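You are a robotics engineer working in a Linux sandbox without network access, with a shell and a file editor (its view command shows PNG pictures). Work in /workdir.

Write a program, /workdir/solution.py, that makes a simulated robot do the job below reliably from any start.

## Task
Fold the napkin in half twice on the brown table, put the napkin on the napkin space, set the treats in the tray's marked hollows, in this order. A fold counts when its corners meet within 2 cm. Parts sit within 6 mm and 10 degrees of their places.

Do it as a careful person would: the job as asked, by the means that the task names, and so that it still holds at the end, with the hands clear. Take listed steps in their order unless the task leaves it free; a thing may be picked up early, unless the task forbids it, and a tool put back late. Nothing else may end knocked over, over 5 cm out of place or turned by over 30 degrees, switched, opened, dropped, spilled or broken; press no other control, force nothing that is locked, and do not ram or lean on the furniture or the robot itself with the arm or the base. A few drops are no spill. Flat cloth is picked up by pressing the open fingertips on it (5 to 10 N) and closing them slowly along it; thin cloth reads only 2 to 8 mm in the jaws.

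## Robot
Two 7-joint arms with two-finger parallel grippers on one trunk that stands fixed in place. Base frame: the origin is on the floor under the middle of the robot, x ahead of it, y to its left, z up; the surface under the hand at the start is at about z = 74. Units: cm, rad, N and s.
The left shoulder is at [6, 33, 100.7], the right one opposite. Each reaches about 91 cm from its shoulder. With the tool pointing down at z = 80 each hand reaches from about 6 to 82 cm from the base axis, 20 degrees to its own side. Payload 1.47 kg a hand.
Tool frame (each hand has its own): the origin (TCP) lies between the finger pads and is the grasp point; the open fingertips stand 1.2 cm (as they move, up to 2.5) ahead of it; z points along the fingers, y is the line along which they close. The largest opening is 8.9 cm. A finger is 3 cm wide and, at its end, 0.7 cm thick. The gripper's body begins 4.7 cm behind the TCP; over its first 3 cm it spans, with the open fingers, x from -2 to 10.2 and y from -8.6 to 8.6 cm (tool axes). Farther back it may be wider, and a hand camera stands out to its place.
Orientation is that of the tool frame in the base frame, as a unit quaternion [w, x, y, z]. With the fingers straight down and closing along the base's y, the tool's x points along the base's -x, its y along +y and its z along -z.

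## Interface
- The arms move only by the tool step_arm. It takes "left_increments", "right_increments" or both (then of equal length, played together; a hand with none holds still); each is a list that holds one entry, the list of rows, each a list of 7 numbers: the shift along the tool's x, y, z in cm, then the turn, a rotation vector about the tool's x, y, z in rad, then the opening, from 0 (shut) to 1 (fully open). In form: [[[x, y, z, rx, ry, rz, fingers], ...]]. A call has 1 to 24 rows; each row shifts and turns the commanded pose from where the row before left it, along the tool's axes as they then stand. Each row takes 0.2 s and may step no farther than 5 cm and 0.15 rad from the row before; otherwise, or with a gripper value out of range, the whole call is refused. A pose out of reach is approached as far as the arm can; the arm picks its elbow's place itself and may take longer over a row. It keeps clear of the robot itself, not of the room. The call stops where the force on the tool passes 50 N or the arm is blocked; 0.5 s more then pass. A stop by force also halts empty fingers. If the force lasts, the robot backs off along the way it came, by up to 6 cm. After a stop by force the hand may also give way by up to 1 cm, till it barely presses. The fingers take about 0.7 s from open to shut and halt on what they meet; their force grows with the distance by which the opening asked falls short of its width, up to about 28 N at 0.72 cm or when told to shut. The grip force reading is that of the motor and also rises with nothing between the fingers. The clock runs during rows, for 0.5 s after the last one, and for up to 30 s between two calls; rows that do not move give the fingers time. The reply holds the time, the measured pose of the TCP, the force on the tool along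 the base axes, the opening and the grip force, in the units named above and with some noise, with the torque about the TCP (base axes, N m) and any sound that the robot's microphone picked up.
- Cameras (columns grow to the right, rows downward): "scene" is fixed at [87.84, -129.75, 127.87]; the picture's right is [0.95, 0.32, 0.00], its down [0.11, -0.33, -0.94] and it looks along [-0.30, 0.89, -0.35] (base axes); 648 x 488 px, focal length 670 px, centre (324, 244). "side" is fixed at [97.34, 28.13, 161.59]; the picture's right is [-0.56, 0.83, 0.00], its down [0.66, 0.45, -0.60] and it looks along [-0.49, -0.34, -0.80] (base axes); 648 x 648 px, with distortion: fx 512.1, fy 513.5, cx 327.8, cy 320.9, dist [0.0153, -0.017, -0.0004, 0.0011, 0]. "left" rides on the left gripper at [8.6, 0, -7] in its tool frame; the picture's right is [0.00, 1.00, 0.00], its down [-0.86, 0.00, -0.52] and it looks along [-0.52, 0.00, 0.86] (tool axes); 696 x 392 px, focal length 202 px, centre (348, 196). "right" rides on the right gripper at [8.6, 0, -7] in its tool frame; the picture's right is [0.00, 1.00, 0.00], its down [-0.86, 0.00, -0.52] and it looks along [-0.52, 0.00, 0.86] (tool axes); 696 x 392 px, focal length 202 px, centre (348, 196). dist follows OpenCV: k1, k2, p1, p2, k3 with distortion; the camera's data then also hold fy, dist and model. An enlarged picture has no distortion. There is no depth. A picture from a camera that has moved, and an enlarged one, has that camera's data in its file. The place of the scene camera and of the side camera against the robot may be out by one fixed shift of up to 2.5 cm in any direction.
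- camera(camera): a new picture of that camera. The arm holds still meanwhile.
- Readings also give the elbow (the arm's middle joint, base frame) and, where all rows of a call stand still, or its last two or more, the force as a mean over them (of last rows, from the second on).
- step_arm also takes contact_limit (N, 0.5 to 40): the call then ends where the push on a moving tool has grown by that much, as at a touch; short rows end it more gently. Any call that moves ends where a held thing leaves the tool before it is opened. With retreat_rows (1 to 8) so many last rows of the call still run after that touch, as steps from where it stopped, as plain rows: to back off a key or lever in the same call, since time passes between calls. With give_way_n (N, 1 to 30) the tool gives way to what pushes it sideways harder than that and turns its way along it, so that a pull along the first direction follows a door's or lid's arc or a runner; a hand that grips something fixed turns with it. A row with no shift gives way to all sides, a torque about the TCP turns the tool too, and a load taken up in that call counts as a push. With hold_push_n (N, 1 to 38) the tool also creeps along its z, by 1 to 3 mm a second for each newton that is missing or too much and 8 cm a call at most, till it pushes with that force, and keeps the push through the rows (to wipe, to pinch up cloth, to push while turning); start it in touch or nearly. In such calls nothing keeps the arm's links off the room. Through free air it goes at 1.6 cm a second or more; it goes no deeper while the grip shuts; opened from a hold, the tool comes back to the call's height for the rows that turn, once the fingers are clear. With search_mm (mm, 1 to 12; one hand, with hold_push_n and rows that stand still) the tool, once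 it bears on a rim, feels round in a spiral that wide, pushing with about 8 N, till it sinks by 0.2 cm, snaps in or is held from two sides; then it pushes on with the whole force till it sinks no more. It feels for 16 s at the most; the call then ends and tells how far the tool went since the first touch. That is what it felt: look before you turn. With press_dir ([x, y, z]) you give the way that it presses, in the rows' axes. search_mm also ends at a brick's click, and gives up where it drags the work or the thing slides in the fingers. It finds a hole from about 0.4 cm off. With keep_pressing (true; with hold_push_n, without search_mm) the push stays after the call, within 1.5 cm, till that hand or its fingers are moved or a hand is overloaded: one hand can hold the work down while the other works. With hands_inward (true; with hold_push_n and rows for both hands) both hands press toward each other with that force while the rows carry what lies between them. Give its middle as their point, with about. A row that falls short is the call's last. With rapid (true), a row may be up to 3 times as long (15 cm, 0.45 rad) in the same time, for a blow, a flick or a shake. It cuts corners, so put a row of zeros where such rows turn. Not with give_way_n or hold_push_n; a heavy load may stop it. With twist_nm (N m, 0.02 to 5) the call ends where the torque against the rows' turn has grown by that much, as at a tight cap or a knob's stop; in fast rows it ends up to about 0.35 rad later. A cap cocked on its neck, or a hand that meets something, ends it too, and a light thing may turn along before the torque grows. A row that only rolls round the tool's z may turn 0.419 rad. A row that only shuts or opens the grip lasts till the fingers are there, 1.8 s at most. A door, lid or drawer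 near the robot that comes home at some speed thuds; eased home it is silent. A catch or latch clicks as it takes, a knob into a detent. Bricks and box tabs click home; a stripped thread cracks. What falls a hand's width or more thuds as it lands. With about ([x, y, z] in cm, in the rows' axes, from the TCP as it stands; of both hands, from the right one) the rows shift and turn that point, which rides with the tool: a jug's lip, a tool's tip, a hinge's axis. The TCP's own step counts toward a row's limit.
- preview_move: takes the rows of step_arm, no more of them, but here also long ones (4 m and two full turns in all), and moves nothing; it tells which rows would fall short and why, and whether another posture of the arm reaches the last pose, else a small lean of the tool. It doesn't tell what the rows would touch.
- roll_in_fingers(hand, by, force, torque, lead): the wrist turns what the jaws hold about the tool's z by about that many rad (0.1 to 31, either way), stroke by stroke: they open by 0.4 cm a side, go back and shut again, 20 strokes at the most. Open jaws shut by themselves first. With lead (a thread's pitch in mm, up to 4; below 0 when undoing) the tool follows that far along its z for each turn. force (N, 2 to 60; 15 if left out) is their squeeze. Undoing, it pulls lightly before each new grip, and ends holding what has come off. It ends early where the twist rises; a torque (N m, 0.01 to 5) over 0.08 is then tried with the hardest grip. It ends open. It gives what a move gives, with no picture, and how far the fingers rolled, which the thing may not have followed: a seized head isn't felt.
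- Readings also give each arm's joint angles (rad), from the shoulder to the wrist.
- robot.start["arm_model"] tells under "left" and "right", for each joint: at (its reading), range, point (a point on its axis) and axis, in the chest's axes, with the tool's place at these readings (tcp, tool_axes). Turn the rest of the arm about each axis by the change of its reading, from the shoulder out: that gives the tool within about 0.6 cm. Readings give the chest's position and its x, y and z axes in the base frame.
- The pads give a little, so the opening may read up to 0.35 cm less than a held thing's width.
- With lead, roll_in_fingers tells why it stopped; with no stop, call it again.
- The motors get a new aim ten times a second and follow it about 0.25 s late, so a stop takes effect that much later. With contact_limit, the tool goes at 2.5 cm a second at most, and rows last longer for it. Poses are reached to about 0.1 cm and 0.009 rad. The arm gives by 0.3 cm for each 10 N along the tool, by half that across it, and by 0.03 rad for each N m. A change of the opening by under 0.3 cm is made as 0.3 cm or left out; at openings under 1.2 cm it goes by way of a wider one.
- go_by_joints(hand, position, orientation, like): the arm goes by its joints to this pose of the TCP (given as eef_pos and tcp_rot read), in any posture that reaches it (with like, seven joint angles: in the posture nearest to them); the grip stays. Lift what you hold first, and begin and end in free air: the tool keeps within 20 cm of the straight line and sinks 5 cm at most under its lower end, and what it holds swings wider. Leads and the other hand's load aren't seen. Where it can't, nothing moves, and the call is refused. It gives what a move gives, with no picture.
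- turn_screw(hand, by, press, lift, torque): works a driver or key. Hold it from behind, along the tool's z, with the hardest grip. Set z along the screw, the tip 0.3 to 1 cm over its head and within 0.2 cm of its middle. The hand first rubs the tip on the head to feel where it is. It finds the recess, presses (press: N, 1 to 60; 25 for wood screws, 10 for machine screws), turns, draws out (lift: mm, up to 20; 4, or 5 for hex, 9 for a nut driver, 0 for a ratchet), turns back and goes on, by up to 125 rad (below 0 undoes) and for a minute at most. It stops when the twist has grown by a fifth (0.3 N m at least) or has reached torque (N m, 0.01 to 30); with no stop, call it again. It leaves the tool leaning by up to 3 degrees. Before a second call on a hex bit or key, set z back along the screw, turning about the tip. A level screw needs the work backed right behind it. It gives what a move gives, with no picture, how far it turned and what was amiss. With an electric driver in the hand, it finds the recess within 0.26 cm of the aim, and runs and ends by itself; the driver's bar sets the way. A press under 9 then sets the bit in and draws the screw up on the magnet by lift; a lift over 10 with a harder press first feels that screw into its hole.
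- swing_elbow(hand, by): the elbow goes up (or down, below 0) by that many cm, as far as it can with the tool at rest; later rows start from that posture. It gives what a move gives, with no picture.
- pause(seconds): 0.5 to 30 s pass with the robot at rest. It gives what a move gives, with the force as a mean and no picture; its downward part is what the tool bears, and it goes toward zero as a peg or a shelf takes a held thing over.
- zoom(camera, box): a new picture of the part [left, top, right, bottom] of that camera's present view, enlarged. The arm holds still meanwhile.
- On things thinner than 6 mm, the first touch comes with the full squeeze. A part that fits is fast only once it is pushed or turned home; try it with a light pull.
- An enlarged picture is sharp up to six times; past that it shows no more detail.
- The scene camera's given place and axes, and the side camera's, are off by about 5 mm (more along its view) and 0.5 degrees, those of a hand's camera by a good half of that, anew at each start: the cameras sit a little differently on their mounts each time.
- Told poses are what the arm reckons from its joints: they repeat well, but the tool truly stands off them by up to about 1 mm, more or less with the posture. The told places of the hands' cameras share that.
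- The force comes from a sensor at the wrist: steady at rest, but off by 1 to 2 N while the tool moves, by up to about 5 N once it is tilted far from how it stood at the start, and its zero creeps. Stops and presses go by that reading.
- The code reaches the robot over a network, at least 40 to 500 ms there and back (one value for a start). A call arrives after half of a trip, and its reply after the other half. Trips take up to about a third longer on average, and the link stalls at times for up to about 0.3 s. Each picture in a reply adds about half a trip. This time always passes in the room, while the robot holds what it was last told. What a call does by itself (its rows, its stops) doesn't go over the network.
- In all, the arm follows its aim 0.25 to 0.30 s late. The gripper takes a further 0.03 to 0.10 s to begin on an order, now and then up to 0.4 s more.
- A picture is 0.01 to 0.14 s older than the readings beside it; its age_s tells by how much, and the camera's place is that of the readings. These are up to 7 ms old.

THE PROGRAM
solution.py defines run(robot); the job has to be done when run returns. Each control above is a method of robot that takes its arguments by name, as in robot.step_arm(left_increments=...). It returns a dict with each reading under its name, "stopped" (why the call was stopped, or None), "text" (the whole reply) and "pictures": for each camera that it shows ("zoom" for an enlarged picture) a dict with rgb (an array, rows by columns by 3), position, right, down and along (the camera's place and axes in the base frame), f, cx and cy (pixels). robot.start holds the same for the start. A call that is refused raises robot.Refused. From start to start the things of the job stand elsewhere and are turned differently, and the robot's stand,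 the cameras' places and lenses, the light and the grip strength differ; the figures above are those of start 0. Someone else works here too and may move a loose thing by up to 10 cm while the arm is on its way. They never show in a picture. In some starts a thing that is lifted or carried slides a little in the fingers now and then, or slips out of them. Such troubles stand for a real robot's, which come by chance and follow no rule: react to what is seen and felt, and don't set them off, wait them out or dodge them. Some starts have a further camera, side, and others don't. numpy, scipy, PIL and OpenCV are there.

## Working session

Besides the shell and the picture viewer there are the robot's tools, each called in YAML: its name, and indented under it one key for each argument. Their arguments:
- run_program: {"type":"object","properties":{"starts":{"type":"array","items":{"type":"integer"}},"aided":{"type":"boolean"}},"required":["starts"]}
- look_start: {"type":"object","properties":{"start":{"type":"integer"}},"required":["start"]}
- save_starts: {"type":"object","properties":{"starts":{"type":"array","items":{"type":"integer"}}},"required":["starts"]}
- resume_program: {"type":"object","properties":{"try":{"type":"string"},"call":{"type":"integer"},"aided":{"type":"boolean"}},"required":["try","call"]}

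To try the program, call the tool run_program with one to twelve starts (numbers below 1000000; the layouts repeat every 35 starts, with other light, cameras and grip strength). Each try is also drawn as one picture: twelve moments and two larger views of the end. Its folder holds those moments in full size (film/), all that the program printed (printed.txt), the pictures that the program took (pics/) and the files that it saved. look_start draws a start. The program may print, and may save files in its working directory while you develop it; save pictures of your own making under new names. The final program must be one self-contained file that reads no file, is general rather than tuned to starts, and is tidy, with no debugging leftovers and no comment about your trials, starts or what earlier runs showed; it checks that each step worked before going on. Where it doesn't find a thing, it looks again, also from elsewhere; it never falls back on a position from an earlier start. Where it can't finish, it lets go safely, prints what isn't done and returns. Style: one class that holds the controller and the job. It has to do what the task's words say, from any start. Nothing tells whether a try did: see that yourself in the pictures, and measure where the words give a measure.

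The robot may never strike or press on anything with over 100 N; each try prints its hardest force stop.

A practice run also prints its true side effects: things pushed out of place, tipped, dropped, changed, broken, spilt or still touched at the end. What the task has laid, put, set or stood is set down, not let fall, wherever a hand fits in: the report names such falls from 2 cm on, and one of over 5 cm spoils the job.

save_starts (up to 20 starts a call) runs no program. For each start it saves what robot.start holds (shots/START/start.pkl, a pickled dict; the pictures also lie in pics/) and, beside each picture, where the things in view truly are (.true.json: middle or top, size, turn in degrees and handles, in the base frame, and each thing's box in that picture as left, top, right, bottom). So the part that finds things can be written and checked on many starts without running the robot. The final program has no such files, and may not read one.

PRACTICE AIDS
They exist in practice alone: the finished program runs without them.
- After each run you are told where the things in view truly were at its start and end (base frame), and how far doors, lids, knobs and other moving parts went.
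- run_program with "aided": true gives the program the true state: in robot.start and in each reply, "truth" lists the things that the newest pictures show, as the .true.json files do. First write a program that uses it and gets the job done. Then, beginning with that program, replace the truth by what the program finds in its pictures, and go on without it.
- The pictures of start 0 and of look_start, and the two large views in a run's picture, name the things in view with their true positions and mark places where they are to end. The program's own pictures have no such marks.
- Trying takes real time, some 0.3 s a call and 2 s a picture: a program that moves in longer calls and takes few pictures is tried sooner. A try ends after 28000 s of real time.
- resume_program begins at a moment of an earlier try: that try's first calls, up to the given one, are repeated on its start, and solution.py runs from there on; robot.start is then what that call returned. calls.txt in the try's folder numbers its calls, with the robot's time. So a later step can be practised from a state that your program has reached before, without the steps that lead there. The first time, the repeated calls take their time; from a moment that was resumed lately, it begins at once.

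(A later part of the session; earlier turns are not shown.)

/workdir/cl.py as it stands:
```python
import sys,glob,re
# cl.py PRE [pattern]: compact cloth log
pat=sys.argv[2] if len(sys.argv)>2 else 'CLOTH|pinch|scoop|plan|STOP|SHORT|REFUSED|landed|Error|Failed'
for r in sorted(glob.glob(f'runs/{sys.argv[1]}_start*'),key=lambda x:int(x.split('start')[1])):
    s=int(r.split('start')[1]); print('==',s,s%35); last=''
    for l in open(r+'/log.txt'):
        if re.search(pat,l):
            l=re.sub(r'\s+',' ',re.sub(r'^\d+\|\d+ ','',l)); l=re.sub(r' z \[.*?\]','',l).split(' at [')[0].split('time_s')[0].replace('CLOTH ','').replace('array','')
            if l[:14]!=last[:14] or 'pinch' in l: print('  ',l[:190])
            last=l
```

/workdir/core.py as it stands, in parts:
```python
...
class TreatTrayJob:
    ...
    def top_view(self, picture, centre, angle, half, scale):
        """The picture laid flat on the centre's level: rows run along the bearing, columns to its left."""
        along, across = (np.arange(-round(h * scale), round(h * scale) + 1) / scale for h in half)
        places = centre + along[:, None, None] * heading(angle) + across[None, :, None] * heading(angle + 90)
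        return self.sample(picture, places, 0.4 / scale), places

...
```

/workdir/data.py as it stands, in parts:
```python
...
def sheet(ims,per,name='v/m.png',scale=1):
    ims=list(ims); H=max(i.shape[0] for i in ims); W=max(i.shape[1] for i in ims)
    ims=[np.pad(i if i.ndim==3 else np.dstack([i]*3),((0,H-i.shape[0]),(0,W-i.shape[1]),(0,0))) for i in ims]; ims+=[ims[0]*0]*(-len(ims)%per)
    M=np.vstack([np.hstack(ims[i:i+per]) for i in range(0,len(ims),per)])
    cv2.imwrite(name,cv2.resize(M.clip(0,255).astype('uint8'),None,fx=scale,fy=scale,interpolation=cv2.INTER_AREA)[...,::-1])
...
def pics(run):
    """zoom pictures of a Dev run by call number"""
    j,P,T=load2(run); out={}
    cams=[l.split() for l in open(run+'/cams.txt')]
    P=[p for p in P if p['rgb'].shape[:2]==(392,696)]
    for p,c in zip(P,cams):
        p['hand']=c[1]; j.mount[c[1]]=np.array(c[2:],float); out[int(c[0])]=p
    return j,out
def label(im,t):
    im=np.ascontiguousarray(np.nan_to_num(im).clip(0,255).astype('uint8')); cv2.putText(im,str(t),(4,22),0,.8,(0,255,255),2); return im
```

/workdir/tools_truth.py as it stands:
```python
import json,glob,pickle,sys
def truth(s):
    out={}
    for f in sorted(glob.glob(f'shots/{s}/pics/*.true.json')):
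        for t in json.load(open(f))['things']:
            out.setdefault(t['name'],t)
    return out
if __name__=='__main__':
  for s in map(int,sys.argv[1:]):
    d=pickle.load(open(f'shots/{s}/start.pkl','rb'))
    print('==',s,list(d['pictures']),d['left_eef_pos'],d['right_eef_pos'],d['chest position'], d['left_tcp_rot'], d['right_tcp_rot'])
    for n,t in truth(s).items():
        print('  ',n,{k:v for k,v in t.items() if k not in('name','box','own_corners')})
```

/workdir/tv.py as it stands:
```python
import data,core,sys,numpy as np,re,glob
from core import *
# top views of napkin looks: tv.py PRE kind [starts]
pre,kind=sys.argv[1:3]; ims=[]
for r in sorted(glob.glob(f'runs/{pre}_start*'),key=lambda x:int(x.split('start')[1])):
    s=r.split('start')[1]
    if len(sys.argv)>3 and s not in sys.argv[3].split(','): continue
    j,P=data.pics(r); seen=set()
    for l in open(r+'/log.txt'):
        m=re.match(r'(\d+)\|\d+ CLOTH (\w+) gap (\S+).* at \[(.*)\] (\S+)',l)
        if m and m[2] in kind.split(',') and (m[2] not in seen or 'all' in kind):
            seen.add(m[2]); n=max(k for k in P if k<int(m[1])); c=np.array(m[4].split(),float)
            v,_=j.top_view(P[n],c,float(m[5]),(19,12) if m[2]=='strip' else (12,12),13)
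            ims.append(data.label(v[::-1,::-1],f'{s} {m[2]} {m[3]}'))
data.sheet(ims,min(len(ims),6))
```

```bash
cd /workdir
python cl.py 031 'CLOTH|HANG|landed|pinch|scoop|nudge|SHORT|STOP' | cut -c1-170
```

```text
== 71 1
   pinch ((left 0.14) (right 0.14)) 
   HANG ((-0.30 0.90 0.50 -0.70) (-15.50 16.00 16.30 -15.20) (-14.10 -13.80 -13.60 -13.90)) 
   strip gap 0.67 along [-15.9 15.5 16. -15.6] across [7.7 7.3 7.8 7.8] top 75.90 open 0.48 ctr [-0. 0.3 0.3]
   pinch ((left 0.25) (right 0.25)) 
   SHORT {'left': ([-0.2, 0. , -0.4]), 'right': ([ 0.1, -0.1, -0.6])} 
   HANG ((-1.00 0.10 2.50 -2.10) (6.70 6.40 6.60 7.40) (-11.20 -11.80 -11.80 -10.00)) 
   square gap 2.07 along [-8.8 -9.1 -8.8 -7.6] across [7.3 6.4 7.3 7.8] top 77.50 open 0.23 ctr [-1. 0.5 0.6]
   scoop 0.25 
   HANG ((1.30 1.70 2.70 -0.20) (6.80 5.20 5.90 8.00) (-12.00 -12.60 -13.00 -10.50)) 
   tray gap 2.42 along [-8.2 -8.7 -8.9 -7.5] across [7.9 6.1 6.1 8.1] top 77.10 open 0.21 ctr [-1.1 0.6 0.5]
   landed laid [-0.04 -0.43] 0.00 top 77.10 
   tray gap 2.48 along [-8.6 -9. -9.3 -7.8] across [7.5 6. 6. 8. ] top 76.40 open 0.21 ctr [-1.2 0.7 0.3]
   landed patted [-0.02 -0.44] -2.00 top 76.40 
   nudge [-0.19 0.46] (1.80 -0.10 5.30) 
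   tray gap 2.55 along [-8.6 -9. -9.3 -7.8] across [7.6 6. 6.1 8.1] top 76.40 open 0.21 ctr [-1.3 0.6 0.2]
   landed nudged [-0.15 -0.25] -2.00 top 76.40 
== 72 2
   pinch ((left 0.16) (right 0.16)) 
   HANG ((0.30 0.30 -0.20 -0.50) (-15.90 15.50 16.10 -15.70) (-13.70 -14.20 -13.70 -13.80)) 
   strip gap 0.81 along [-16.2 15.5 16. -15.8] across [7.2 8. 7.8 7.8] top 75.90 open 0.50 ctr [-0.1 0.4 0.3]
   pinch ((left 0.64) (right 0.20)) 
   SHORT {'left': ([-0. , -0. , -0.4]), 'right': ([ 0. , -0.1, -0.7])} 
   HANG ((0.10 0.10 2.70 -1.30) (6.60 8.10 7.40 7.20) (-11.10 -11.10 -12.00 -10.00)) 
   square gap 1.77 along [-8.4 -7.2 -7.8 -7.5] across [7.2 8.5 8.3 8.1] top 76.40 open 0.22 ctr [-0.8 0.6 0.7]
   scoop 0.20 
   SHORT {'right': ([ -1.4, -0.7, -13. ])} 
   HANG ((0.10 -0.90 0.90 -1.70) (6.50 6.70 7.20 7.00) (-12.20 -11.60 -10.70 -11.40)) 
   tray gap 2.06 along [-8.4 -7.1 -6.6 -7.5] across [7.1 7.5 8. 7.9] top 77.10 open 0.20 ctr [-0.6 0.8 0.7]
   landed laid [-0.11 -0.31] 2.00 top 77.10 
   tray gap 1.61 along [-8.8 -7.4 -7.4 -7.7] across [7. 7.5 7.9 7.8] top 76.80 open 0.21 ctr [-0.7 0.8 0.4]
   landed patted [-0.11 -0.41] 2.00 top 76.80 
   nudge [0.4 0.48] (0.10 1.60 6.00) 
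   tray gap 1.44 along [-8.8 -7.5 -7.7 -7.7] across [7.3 7.6 7.9 7.9] top 76.50 open 0.21 ctr [-0.8 0.8 0.3]
   landed nudged [-0.02 -0.1 ] 2.00 top 76.50 
== 75 5
   pinch ((left 0.16) (right 0.16)) 
   SHORT {'left': ([-0.1, -0.1, -0.7]), 'right': ([-0.1, -0.1, -0.5])} 
   HANG ((0.50 0.40 -0.10 -1.70) (-15.80 15.70 15.90 -15.90) (-13.50 -13.00 -13.60 -13.20)) 
   strip gap 0.91 along [-16.2 15.7 15.9 -16. ] across [7.4 7.3 8.2 7.8] top 75.50 open 0.49 ctr [-0.1 0.4 0.2]
   pinch ((left 0.24) (right 0.20)) 
   SHORT {'left': ([-0.1, -0. , -0.5]), 'right': ([-0.1, -0.1, -0.7])} 
   HANG ((-0.90 -1.00 0.70 -1.10) (6.80 6.40 8.00 6.90) (-11.00 -11.60 -11.30 -10.00)) 
   square gap 1.91 along [-8.4 -8.7 -7.9 -7.9] across [7.6 6.7 8.4 8. ] top 76.50 open 0.23 ctr [-0.9 0.6 0.4]
   scoop 0.20 
   HANG ((-1.20 -1.50 1.50 -1.90) (7.50 6.40 8.20 7.80) (-12.60 -13.30 -12.30 -11.60)) 
   tray gap 2.67 along [-9.2 -9.4 -8.2 -8.1] across [7.1 5.8 8.1 7.8] top 77.80 open 0.22 ctr [-1.3 0.4 0.3]
   landed laid [-0.44 0.1 ] -2.00 top 77.80 
   tray gap 2.45 along [-9.1 -9.3 -8.1 -8. ] across [7.2 6. 8.1 7.9] top 76.50 open 0.22 ctr [-1.3 0.3 0.2]
   landed patted [-0.44 0.1 ] -2.00 top 76.50 
   nudge [ 0.15 -0.48] (-2.30 -0.70 6.70) 
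   tray gap 2.37 along [-9.2 -9.3 -8.3 -8. ] across [7.2 6. 8.1 7.9] top 76.50 open 0.22 ctr [-1.4 0.4 0.1]
   landed nudged [-0.22 -0.39] -2.00 top 76.50 
== 78 8
   pinch ((left 0.16) (right 0.16)) 
   HANG ((1.40 0.10 -0.70 -0.90) (-16.00 15.70 16.00 -15.70) (-14.10 -14.10 -14.00 -13.90)) 
   strip gap 0.42 along [-16.3 15.5 15.8 -16.1] across [7.8 7.8 8.1 7.7] top 75.50 open 0.51 ctr [-0.2 0.5 0.2]
   pinch ((left 0.24) (right 0.20)) 
   SHORT {'left': ([-0.2, 0.1, -0.4]), 'right': ([-0.1, -0.1, -0.9])} 
   HANG ((0.00 -0.20 1.30 -1.00) (7.30 7.30 8.60 7.30) (-10.10 -11.30 -10.30 -9.80)) 
   square gap 2.06 along [-7.7 -8.7 -7.3 -7.9] across [8.1 7.4 8.9 7.8] top 76.10 open 0.24 ctr [-0.9 0.7 0.4]
   scoop 0.20 
   HANG ((-2.70 -3.50 -0.30 -3.10) (8.20 6.60 7.90 8.20) (-11.90 -12.50 -12.10 -11.50)) 
   tray gap 2.03 along [-8.1 -9. -8. -8. ] across [7.5 5.9 7.5 7.5] top 76.60 open 0.22 ctr [-0.9 0.3 0.2]
   landed laid [-0.09 -0.14] -4.00 top 76.60 
   tray gap 2.14 along [-8.1 -9. -8.1 -7.9] across [7.6 5.9 7.4 7.6] top 76.10 open 0.22 ctr [-1. 0.3 0.2]
   landed patted [-0.09 -0.04] -4.00 top 76.10 
   nudge [ 0.11 -0.49] (-1.20 0.20 5.90) 
   tray gap 2.21 along [-8.1 -9. -8.1 -7.7] across [7.6 6. 7.5 7.7] top 76.10 open 0.22 ctr [-1. 0.3 0.2]
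   landed nudged [ 0.14 -0.53] -4.00 top 76.10 
== 80 10
   pinch ((left 0.15) (right 0.15)) 
   HANG ((-1.00 -0.60 -2.40 -1.50) (-16.00 15.70 15.70 -15.70) (-14.10 -14.10 -13.70 -13.70)) 
   strip gap 0.22 along [-16.2 15.6 15.4 -16. ] across [7.8 7.8 7.8 7.7] top 75.90 open 0.49 ctr [-0.2 0.4 0.2]
   pinch ((left 0.22) (right 0.18)) 
   SHORT {'left': ([-0.2, 0.1, -0.4]), 'right': ([-0.1, -0.1, -0.7])} 
   HANG ((-1.20 -0.50 0.10 -3.20) (6.90 7.60 8.00 7.10) (-11.00 -11.00 -10.80 -10.00)) 
   square gap 1.35 along [-8.1 -7.2 -7. -8.1] across [7.9 8.4 8.5 7.8] top 76.00 open 0.23 ctr [-0.7 0.6 0.4]
   scoop 0.18 
   HANG ((-0.90 0.70 1.10 -3.20) (8.20 7.90 8.20 8.30) (-11.60 -11.50 -11.60 -11.20)) 
   tray gap 0.42 along [-7.8 -7.5 -7.5 -7.9] across [8. 8.1 8.1 7.9] top 76.20 open 0.22 ctr [-0.8 0.6 0.1]
   landed laid [-0.37 -0.08] -2.00 top 76.20 
   tray gap 0.42 along [-8. -7.6 -7.6 -7.7] across [8.1 8.1 8.1 8. ] top 76.10 open 0.22 ctr [-0.8 0.6 0.1]
   landed patted [-0.37 -0.08] -2.00 top 76.10 
   nudge [ 0.53 -0.04] (0.10 -0.80 4.50) 
   tray gap 0.41 along [-8. -7.6 -7.7 -7.8] across [8. 8.1 8.1 8. ] top 76.20 open 0.22 ctr [-1. 0.6 0.1]
   landed nudged [-0.03 -0.22] -2.00 top 76.20 
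== 81 11
   pinch ((left 0.16) (right 0.16)) 
   HANG ((0.70 -0.00 -0.50 0.10) (-16.00 15.40 15.90 -15.80) (-13.90 -14.20 -13.80 -13.50)) 
   strip gap 0.95 along [-16. 15. 16. -15.9] across [7.8 8. 7.9 7.5] top 76.00 open 0.48 ctr [-0. 0.5 0.3]
   pinch ((left 0.24) (right 0.20)) 
   SHORT {'left': ([ 0. , 0.1, -0.4]), 'right': ([-0.1, -0.1, -0.7])} 
   HANG ((-0.70 -0.40 -0.20 -1.50) (8.20 8.00 7.80 8.60) (-10.60 -11.00 -12.00 -9.60)) 
   square gap 0.92 along [-7.8 -7.4 -8. -7.6] across [8.1 7.3 7.5 7.9] top 75.70 open 0.21 ctr [-0.5 0.6 0.5]
   scoop 0.20 
   HANG ((-1.40 -1.30 -0.60 -1.60) (6.50 6.20 5.90 6.20) (-13.20 -12.60 -13.60 -12.50)) 
   tray gap 1.14 along [-8.2 -7.7 -8.5 -7.8] across [7.7 6.9 7. 7.9] top 76.60 open 0.21 ctr [-0.7 0.6 0.3]
   landed laid [-0.5 -0.03] -2.00 top 76.60 
   tray gap 0.99 along [-8.3 -7.8 -8.6 -7.9] across [7.6 6.9 7. 7.7] top 76.40 open 0.21 ctr [-0.6 0.7 0.2]
   landed patted [-0.5 -0.03] -2.00 top 76.40 
   nudge [0.85 0.02] (2.00 -0.70 5.50) 
   tray gap 1.22 along [-8.4 -7.8 -8.7 -7.9] across [7.7 6.9 7. 7.8] top 76.00 open 0.22 ctr [-0.8 0.7 0.1]
   landed nudged [-0.1 -0.03] -2.00 top 76.00 
== 82 12
   pinch ((left 0.17) (right 0.17)) 
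   HANG ((-0.60 -0.40 -0.70 -1.20) (-15.40 15.50 16.30 -15.40) (-14.30 -13.20 -13.80 -13.70)) 
   strip gap 1.53 along [-15.9 15.6 15.8 -15.9] across [8.1 6.5 8. 7.7] top 75.80 open 0.49 ctr [-0.1 0.3 0.3]
   pinch ((left 0.27) (right 0.24)) 
   SHORT {'left': ([-0.1, -0. , -0.5]), 'right': ([-0. , -0.1, -0.7])} 
   HANG ((-1.00 -0.80 1.70 -2.50) (6.90 5.80 7.70 7.40) (-11.00 -11.60 -11.50 -9.80)) 
   square gap 2.10 along [-8.4 -8.9 -8.2 -7.8] across [7.6 6.4 8.4 7.8] top 76.10 open 0.23 ctr [-1.1 0.5 0.5]
   scoop 0.24 
   HANG ((-0.50 -0.60 1.20 -2.50) (6.70 5.30 6.70 7.20) (-13.20 -13.70 -13.60 -12.20)) 
   tray gap 1.89 along [-8.2 -8.7 -8.3 -7.6] across [7.9 6.5 8.1 8. ] top 76.90 open 0.22 ctr [-1.2 0.6 0.2]
   landed laid [-0.82 -0.1 ] 2.00 top 76.90 
   tray gap 1.94 along [-8.6 -9. -8.8 -7.9] across [7.7 6.4 8. 7.9] top 76.10 open 0.23 ctr [-1.2 0.6 0.1]
   landed patted [-0.72 -0.13] 0.00 top 76.10 
   nudge [0.52 0.06] (0.40 -0.40 6.30) 
   tray gap 2.00 along [-8.5 -9. -8.8 -7.8] across [7.7 6.4 7.9 8. ] top 76.50 open 0.23 ctr [-1.2 0.6 0.1]
   landed nudged [-0.52 -0.13] 0.00 top 76.50 
== 88 18
   pinch ((left 0.14) (right 0.14)) 
   HANG ((0.70 -0.30 -0.60 -0.10) (-15.90 15.50 15.90 -15.10) (-14.20 -14.30 -13.80 -13.90)) 
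   strip gap 0.73 along [-16.1 15.7 16. -15.4] across [8. 7.9 7.8 8.1] top 75.60 open 0.49 ctr [-0.1 0.6 0.2]
   pinch ((left 0.25) (right 0.22)) 
   SHORT {'left': ([-0.1, 0. , -0.5]), 'right': ([-0.1, -0.2, -0.6])} 
   HANG ((-1.10 -0.80 1.60 -2.80) (6.90 7.70 7.20 6.60) (-11.30 -10.80 -11.50 -9.60)) 
   square gap 1.13 along [-8.8 -7.8 -8.2 -7.8] across [8. 8.5 7.8 7.8] top 76.00 open 0.23 ctr [-0.9 0.9 0.5]
   scoop 0.22 
   HANG ((-2.40 1.40 1.70 -2.10) (6.50 5.70 4.00 6.40) (-12.90 -12.30 -13.30 -11.80)) 
   tray gap 1.64 along [-8.8 -7.7 -8.8 -7.7] across [8. 8.1 7. 7.9] top 77.40 open 0.21 ctr [-1.1 0.9 0.3]
   landed laid [-0.21 0.15] 4.00 top 77.40 
   tray gap 1.73 along [-8.7 -7.7 -8.8 -7.7] across [8.1 8.3 7. 7.9] top 77.00 open 0.21 ctr [-1.2 0.9 0.2]
   landed patted [-0.21 0.15] 4.00 top 77.00 
   nudge [0.49 0.09] (0.10 -1.80 5.30) 
   tray gap 1.93 along [-8.8 -7.9 -9.2 -7.9] across [8.1 8.3 6.9 7.8] top 76.90 open 0.21 ctr [-1.3 0.9 0.2]
   landed nudged [0.18 0.09] 2.00 top 76.90 
```

```bash
cd /workdir && python tv.py 031 strip,square,tray && python - <<'E'
import cv2
im=cv2.imread('/workdir/v/m.png'); print(im.shape)
E
```

```text
(1980, 1878, 3)
```

```bash
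cd /workdir && python - <<'E'
import data,core,sys,numpy as np,re,glob
from core import *
rows=[]
for r in sorted(glob.glob('runs/031_start*')):
    s=r.split('start')[1]; j,P=data.pics(r); seen=set(); row=[]
    for l in open(r+'/log.txt'):
        m=re.match(r'(\d+)\|\d+ CLOTH (\w+) gap (\S+).* at \[(.*)\] (\S+)',l)
        if m and m[2] not in seen:
            seen.add(m[2]); n=max(k for k in P if k<int(m[1])); c=np.array(m[4].split(),float)
            v,_=j.top_view(P[n],c,float(m[5]),(18,10.5) if m[2]=='strip' else (10.5,10.5),11)
            row.append(data.label(v[::-1,::-1],f'{s} {m[3]}'))
    rows.append(np.vstack(row))
data.sheet(rows,8)
E
```

```text
(no output)
```

View /workdir/v/m.png

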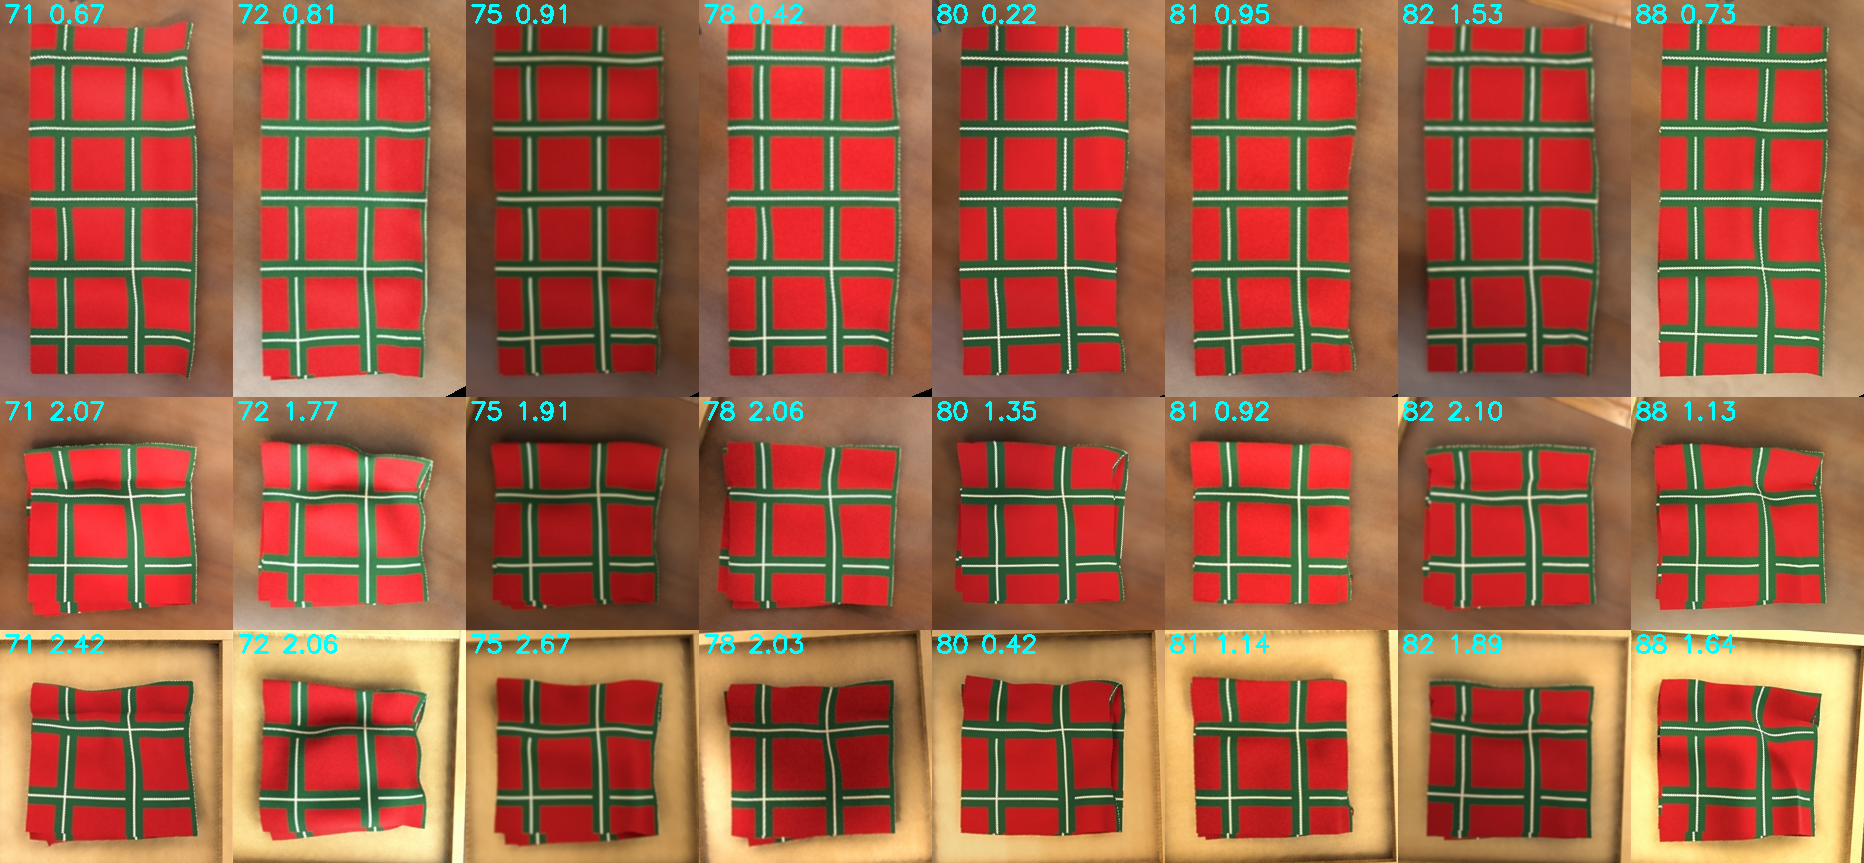

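```bash
cd /workdir && cat > stats.py <<'E'
import sys,glob,re,numpy as np
np.set_printoptions(precision=2,suppress=True,linewidth=200,sign=' ',floatmode='fixed')
def rows(pre):
    out=[]
    for r in sorted(glob.glob(f'runs/{pre}_start*'),key=lambda x:int(x.split('start')[1])):
        d={'s':int(r.split('start')[1])}
        for l in open(r+'/log.txt'):
            m=re.search(r'CLOTH (\w+) gap (\S+) along \[(.*?)\] across \[(.*?)\]',l)
            if m and m[1] not in d: d[m[1]]=np.array([m[3].split(),m[4].split()],float); d[m[1]+'_gap']=float(m[2])
            m=re.search(r'VAR (.*)',l)
            if m: d['var']=m[1]
        out.append(d)
    return out
if __name__=='__main__':
  for pre in sys.argv[1:]:
    R=rows(pre)
    for var in sorted({d.get('var','') for d in R}):
      print('==',pre,var)
      for k in 'strip','square','tray':
        D=[d for d in R if k in d and d[k+'_gap']<3.2 and d.get('var','')==var]
        if not D: continue
        X=np.array([d[k] for d in D])
        if k=='strip': X=np.stack([X[:,:,0]-X[:,:,3],X[:,:,1]-X[:,:,2]],-1)
        else: X=X-X.mean(2,keepdims=True)
        print('%-6s n%d'%(k,len(D)),'along',X[:,0].mean(0),'sd',X[:,0].std(0),'across',X[:,1].mean(0),'sd',X[:,1].std(0),'gaps',*['%.1f'%d[k+'_gap'] for d in R if k in d and d.get('var','')==var])
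E
python stats.py 027 028 029 030 031
```

```text
== 027 
strip  n2 along [-0.25 -0.45] sd [ 0.15  0.35] across [ 0.15 -0.40] sd [ 0.05  0.10] gaps 0.8 0.5
square n2 along [-0.36  0.49 -0.06 -0.06] sd [ 0.01  0.04  0.01  0.01] across [ 0.26 -0.59  0.06  0.26] sd [ 0.16  0.29  0.16  0.04] gaps 1.7 0.8
tray   n2 along [-0.25  0.25 -0.40  0.40] sd [ 0.03  0.08  0.03  0.08] across [ 0.44 -0.86 -0.11  0.54] sd [ 0.21  0.19  0.04  0.01] gaps 1.8 1.2
== 028 
strip  n5 along [-0.18 -0.32] sd [ 0.10  0.44] across [ 0.00 -0.88] sd [ 0.40  0.99] gaps 0.8 3.0 0.6 0.9 0.3
square n4 along [-0.41  0.17  0.24 -0.01] sd [ 0.15  0.27  0.21  0.33] across [-0.26 -0.24  0.59 -0.09] sd [ 0.16  0.28  0.21  0.30] gaps 1.4 4.0 1.4 1.5 1.1
tray   n3 along [-0.52  0.48  0.15 -0.12] sd [ 0.22  0.36  0.39  0.22] across [-0.04 -0.24  0.16  0.12] sd [ 0.17  0.19  0.34  0.41] gaps 4.5 1.2 1.3 1.5
== 029 
strip  n11 along [-0.45 -0.22] sd [ 0.25  0.27] across [-0.08 -0.25] sd [ 0.40  0.37] gaps 0.8 0.6 1.1 0.7 0.4 1.2 0.4 0.9 3.3 0.3 0.9 0.6
square n10 along [-0.42  0.01  0.28  0.12] sd [ 0.23  0.79  0.57  0.47] across [-0.02 -0.36  0.39  0.01] sd [ 0.21  0.37  0.47  0.42] gaps 0.8 1.3 2.2 3.1 1.8 1.8 3.7 1.2 4.4 2.5 1.4 1.4
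tray   n4 along [-0.62  0.10  0.65 -0.12] sd [ 0.34  0.19  0.68  0.54] across [ 0.05 -0.60  0.22  0.32] sd [ 0.29  0.45  0.37  0.40] gaps 0.9 1.8 4.3 3.0 3.6 3.4 7.0 13.4 6.2 3.4 1.3
== 030 0 3
strip  n3 along [-0.33 -0.37] sd [ 0.21  0.26] across [-0.03 -0.13] sd [ 0.26  0.34] gaps 0.6 0.6 0.7
square n3 along [-0.50  0.43  0.37 -0.30] sd [ 0.09  0.37  0.38  0.11] across [-0.20  0.00  0.67 -0.47] sd [ 0.25  0.30  0.34  0.21] gaps 2.0 1.7 1.8
tray   n3 along [-0.27  0.29 -0.08  0.06] sd [ 0.22  0.42  0.43  0.21] across [ 0.13 -0.10  0.37 -0.40] sd [ 0.09  0.30  0.45  0.24] gaps 1.4 1.4 1.5
== 030 25 0
strip  n3 along [-0.53 -0.37] sd [ 0.25  0.05] across [ 0.00 -0.03] sd [ 0.16  0.19] gaps 0.4 0.8 0.6
square n2 along [-0.33 -0.03  0.08  0.27] sd [ 0.03  0.27  0.33  0.07] across [-0.10 -0.10  0.50 -0.30] sd [ 0.15  0.15  0.35  0.05] gaps 1.3 0.8
tray   n2 along [-0.59 -0.04  0.21  0.41] sd [ 0.04  0.29  0.66  0.34] across [-0.04 -0.34  0.36  0.01] sd [ 0.11  0.31  0.59  0.16] gaps 2.0 1.4
== 030 25 3
strip  n3 along [-0.40 -0.30] sd [ 0.16  0.08] across [ 0.00 -0.13] sd [ 0.08  0.05] gaps 0.4 0.4 0.6
square n3 along [-0.44  0.19  0.22  0.03] sd [ 0.20  0.22  0.06  0.31] across [-0.12  0.02  0.38 -0.28] sd [ 0.14  0.13  0.19  0.17] gaps 0.7 1.2 1.1
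tray   n3 along [-0.32  0.08 -0.18  0.42] sd [ 0.34  0.08  0.08  0.28] across [ 0.12 -0.24 -0.04  0.16] sd [ 0.17  0.03  0.03  0.20] gaps 0.7 0.7 1.6
== 030 40 0
strip  n3 along [-0.10 -0.57] sd [ 0.33  0.05] across [-0.00 -0.20] sd [ 0.29  0.42] gaps 0.9 0.6 0.6
square n3 along [-0.33  0.21 -0.13  0.24] sd [ 0.10  0.05  0.02  0.15] across [-0.05 -0.22  0.48 -0.22] sd [ 0.32  0.34  0.17  0.13] gaps 1.4 0.9 0.8
tray   n3 along [-0.33  0.28 -0.46  0.51] sd [ 0.21  0.29  0.19  0.33] across [ 0.11 -0.22  0.14 -0.03] sd [ 0.46  0.52  0.18  0.14] gaps 1.6 1.4 1.4
== 031 
strip  n8 along [-0.26 -0.35] sd [ 0.20  0.32] across [-0.04 -0.35] sd [ 0.32  0.56] gaps 0.7 0.8 0.9 0.4 0.2 0.9 1.5 0.7
square n8 along [-0.28 -0.10  0.12  0.25] sd [ 0.29  0.50  0.33  0.40] across [-0.07 -0.35  0.34  0.08] sd [ 0.33  0.62  0.41  0.31] gaps 2.1 1.8 1.9 2.1 1.4 0.9 2.1 1.1
tray   n8 along [-0.25 -0.11  0.01  0.35] sd [ 0.37  0.48  0.48  0.35] across [ 0.18 -0.61  0.02  0.41] sd [ 0.38  0.61  0.61  0.32] gaps 2.4 2.1 2.7 2.0 0.4 1.1 1.9 1.6
```

```bash
cd /workdir && cat > /tmp/b.py <<'E'
import sys,glob,re,numpy as np
np.set_printoptions(precision=1,suppress=True,linewidth=200,sign=' ',floatmode='fixed')
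for pre in '027','028','029','030','031':
  for r in sorted(glob.glob(f'/workdir/runs/{pre}_start*'),key=lambda x:int(x.split('start')[1])):
    t=open(r+'/log.txt').read(); s=int(r.split('start')[1])
    plan=re.search(r'plan \S+ \[(.*?)\]',t); h=re.search(r'HANG (.*)',t); m=re.search(r'CLOTH strip gap (\S+) along \[(.*?)\] across \[(.*?)\]',t)
    if not(plan and h and m): continue
    H=np.array(re.sub('[()]',' ',h[1]).split(),float).reshape(3,4); X=np.array([m[2].split(),m[3].split()],float)
    marks=re.findall(r'mark \w+ \(\[.*?\] \[(.*?)\]',t)[:2]; nap=re.search(r'napkin \(32.00 32.00\) \S+ \[(.*?)\] (\S+)',t)
    print(pre,'%2d'%(s%35),np.array(plan[1].split(),float)[2:],'hang 0-3 %5.1f 1-2 %5.1f'%(H[2,0]-H[2,3],H[2,1]-H[2,2]),'strip 0-3 %5.1f 1-2 %5.1f'%(X[1,0]-X[1,3],X[1,1]-X[1,2]),'al %5.1f %5.1f'%(X[0,0]-X[0,3],X[0,1]-X[0,2]),nap[2],re.search(r'pinch (.*)',t)[1])
E
python /tmp/b.py
```

```text
029  0 [ 110.3   35.1    0.0] hang 0-3   0.1 1-2   0.2 strip 0-3   0.0 1-2  -0.2 al  -0.3   0.1 179 ((left 0.16) (right 0.16))
029  1 [ 99.3  15.2   2.0] hang 0-3   0.2 1-2   0.2 strip 0-3  -0.1 1-2  -0.3 al  -0.5  -0.4 181 ((left 0.16) (right 0.16))
029  2 [ 115.2   18.2    0.1] hang 0-3  -1.0 1-2   0.0 strip 0-3   1.0 1-2  -0.2 al  -0.2   0.3 169 ((left 0.00) (right 0.16))
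029  3 [111.7  33.5  -0.0] hang 0-3   0.2 1-2   0.2 strip 0-3  -0.2 1-2  -0.3 al  -0.7  -0.1 185 ((left 0.16) (right 0.16))
029  4 [109.0  34.5  -0.0] hang 0-3  -0.2 1-2   0.2 strip 0-3   0.0 1-2  -0.3 al  -0.1  -0.2 161 ((left 0.14) (right 0.14))
029  5 [ 99.2  10.9  10.6] hang 0-3   0.7 1-2   0.1 strip 0-3  -0.6 1-2  -1.2 al  -0.3  -0.2 163 ((left 0.16) (right 0.16))
029  6 [112.4  24.1  -6.5] hang 0-3   0.0 1-2   0.2 strip 0-3   0.1 1-2  -0.4 al  -0.2  -0.1 175 ((left 0.15) (right 0.15))
029 11 [ 115.2   28.5    0.4] hang 0-3   0.5 1-2  -0.2 strip 0-3  -0.5 1-2   0.3 al  -0.8  -0.6 163 ((left 0.16) (right 0.16))
029 12 [ 109.0   14.6   19.5] hang 0-3   0.2 1-2   0.3 strip 0-3   0.1 1-2  -0.9 al   0.1  -3.2 187 ((left 0.17) (right 0.17))
029 15 [ 109.6   33.7    0.0] hang 0-3   0.0 1-2   0.4 strip 0-3   0.0 1-2  -0.3 al  -0.4  -0.2 183 ((left 0.15) (right 0.15))
029 16 [ 114.9   30.4    0.0] hang 0-3   0.4 1-2  -0.2 strip 0-3  -0.4 1-2   0.2 al  -0.9  -0.7 187 ((left 0.17) (right 0.17))
029 18 [ 119.0   21.9    2.7] hang 0-3   0.1 1-2  -0.2 strip 0-3  -0.2 1-2   0.0 al  -0.5  -0.3 195 ((left 0.15) (right 0.15))
030  0 [110.8  34.9  -0.0] hang 0-3  -0.4 1-2   0.1 strip 0-3   0.1 1-2  -0.6 al  -0.1   0.0 179 ((left 0.16) (right 0.16))
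030  3 [114.6  32.4  -0.3] hang 0-3  -0.4 1-2  -0.2 strip 0-3   0.2 1-2  -0.3 al  -0.2  -0.3 185 ((left 0.16) (right 0.16))
030  4 [108.5  33.9  -0.0] hang 0-3  -0.4 1-2  -0.3 strip 0-3   0.2 1-2   0.0 al  -0.3  -0.5 161 ((left 0.14) (right 0.14))
030  6 [ 110.5   23.2    0.1] hang 0-3  -0.5 1-2  -0.3 strip 0-3   0.1 1-2  -0.1 al  -0.4  -0.2 175 ((left 0.15) (right 0.15))
030  7 [ 109.6   34.4    0.0] hang 0-3  -0.5 1-2   0.4 strip 0-3   0.4 1-2  -0.8 al   0.3  -0.5 201 ((left 0.15) (right 0.15))
030  9 [110.0  33.0  -0.0] hang 0-3   0.0 1-2  -0.4 strip 0-3  -0.4 1-2   0.2 al  -0.6  -0.6 181 ((left 0.16) (right 0.16))
030 13 [ 110.7   34.6    0.0] hang 0-3  -0.3 1-2  -0.4 strip 0-3   0.0 1-2   0.1 al  -0.8  -0.4 179 ((left 0.15) (right 0.15))
030 14 [109.9  35.5  -0.0] hang 0-3  -0.2 1-2  -0.2 strip 0-3   0.0 1-2  -0.2 al  -0.2  -0.3 169 ((left 0.16) (right 0.16))
030 15 [109.7  33.6  -0.0] hang 0-3  -0.2 1-2  -0.2 strip 0-3  -0.1 1-2  -0.1 al  -0.6  -0.4 183 ((left 0.15) (right 0.15))
030 16 [117.6  32.2  -0.0] hang 0-3  -0.1 1-2  -0.5 strip 0-3  -0.3 1-2   0.1 al  -0.5  -0.6 187 ((left 0.17) (right 0.17))
030 17 [ 109.3   34.8    0.0] hang 0-3  -0.1 1-2  -0.5 strip 0-3  -0.1 1-2   0.1 al  -0.1  -0.6 179 ((left 0.16) (right 0.16))
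030 19 [110.6  35.3  -0.0] hang 0-3   0.0 1-2  -0.5 strip 0-3  -0.2 1-2   0.1 al  -0.6  -0.4 173 ((left 0.15) (right 0.15))
031  1 [ 110.6   21.2   12.9] hang 0-3  -0.2 1-2  -0.2 strip 0-3  -0.1 1-2  -0.5 al  -0.3  -0.5 179 ((left 0.14) (right 0.14))
031  2 [ 116.1   18.1    0.1] hang 0-3   0.1 1-2  -0.5 strip 0-3  -0.6 1-2   0.2 al  -0.4  -0.5 169 ((left 0.16) (right 0.16))
031  5 [ 109.6   24.4   10.2] hang 0-3  -0.3 1-2   0.6 strip 0-3  -0.4 1-2  -0.9 al  -0.2  -0.2 163 ((left 0.16) (right 0.16))
031  8 [ 120.1   23.1    1.1] hang 0-3  -0.2 1-2  -0.1 strip 0-3   0.1 1-2  -0.3 al  -0.2  -0.3 181 ((left 0.16) (right 0.16))
031 10 [ 116.9   30.9    0.7] hang 0-3  -0.4 1-2  -0.4 strip 0-3   0.1 1-2   0.0 al  -0.2   0.2 177 ((left 0.15) (right 0.15))
031 11 [ 114.0   29.6    0.0] hang 0-3  -0.4 1-2  -0.4 strip 0-3   0.3 1-2   0.1 al  -0.1  -1.0 163 ((left 0.16) (right 0.16))
031 12 [ 104.4    3.2   13.2] hang 0-3  -0.6 1-2   0.6 strip 0-3   0.4 1-2  -1.5 al   0.0  -0.2 187 ((left 0.17) (right 0.17))
031 18 [ 119.0   18.5    0.1] hang 0-3  -0.3 1-2  -0.5 strip 0-3  -0.1 1-2   0.1 al  -0.7  -0.3 195 ((left 0.14) (right 0.14))
```

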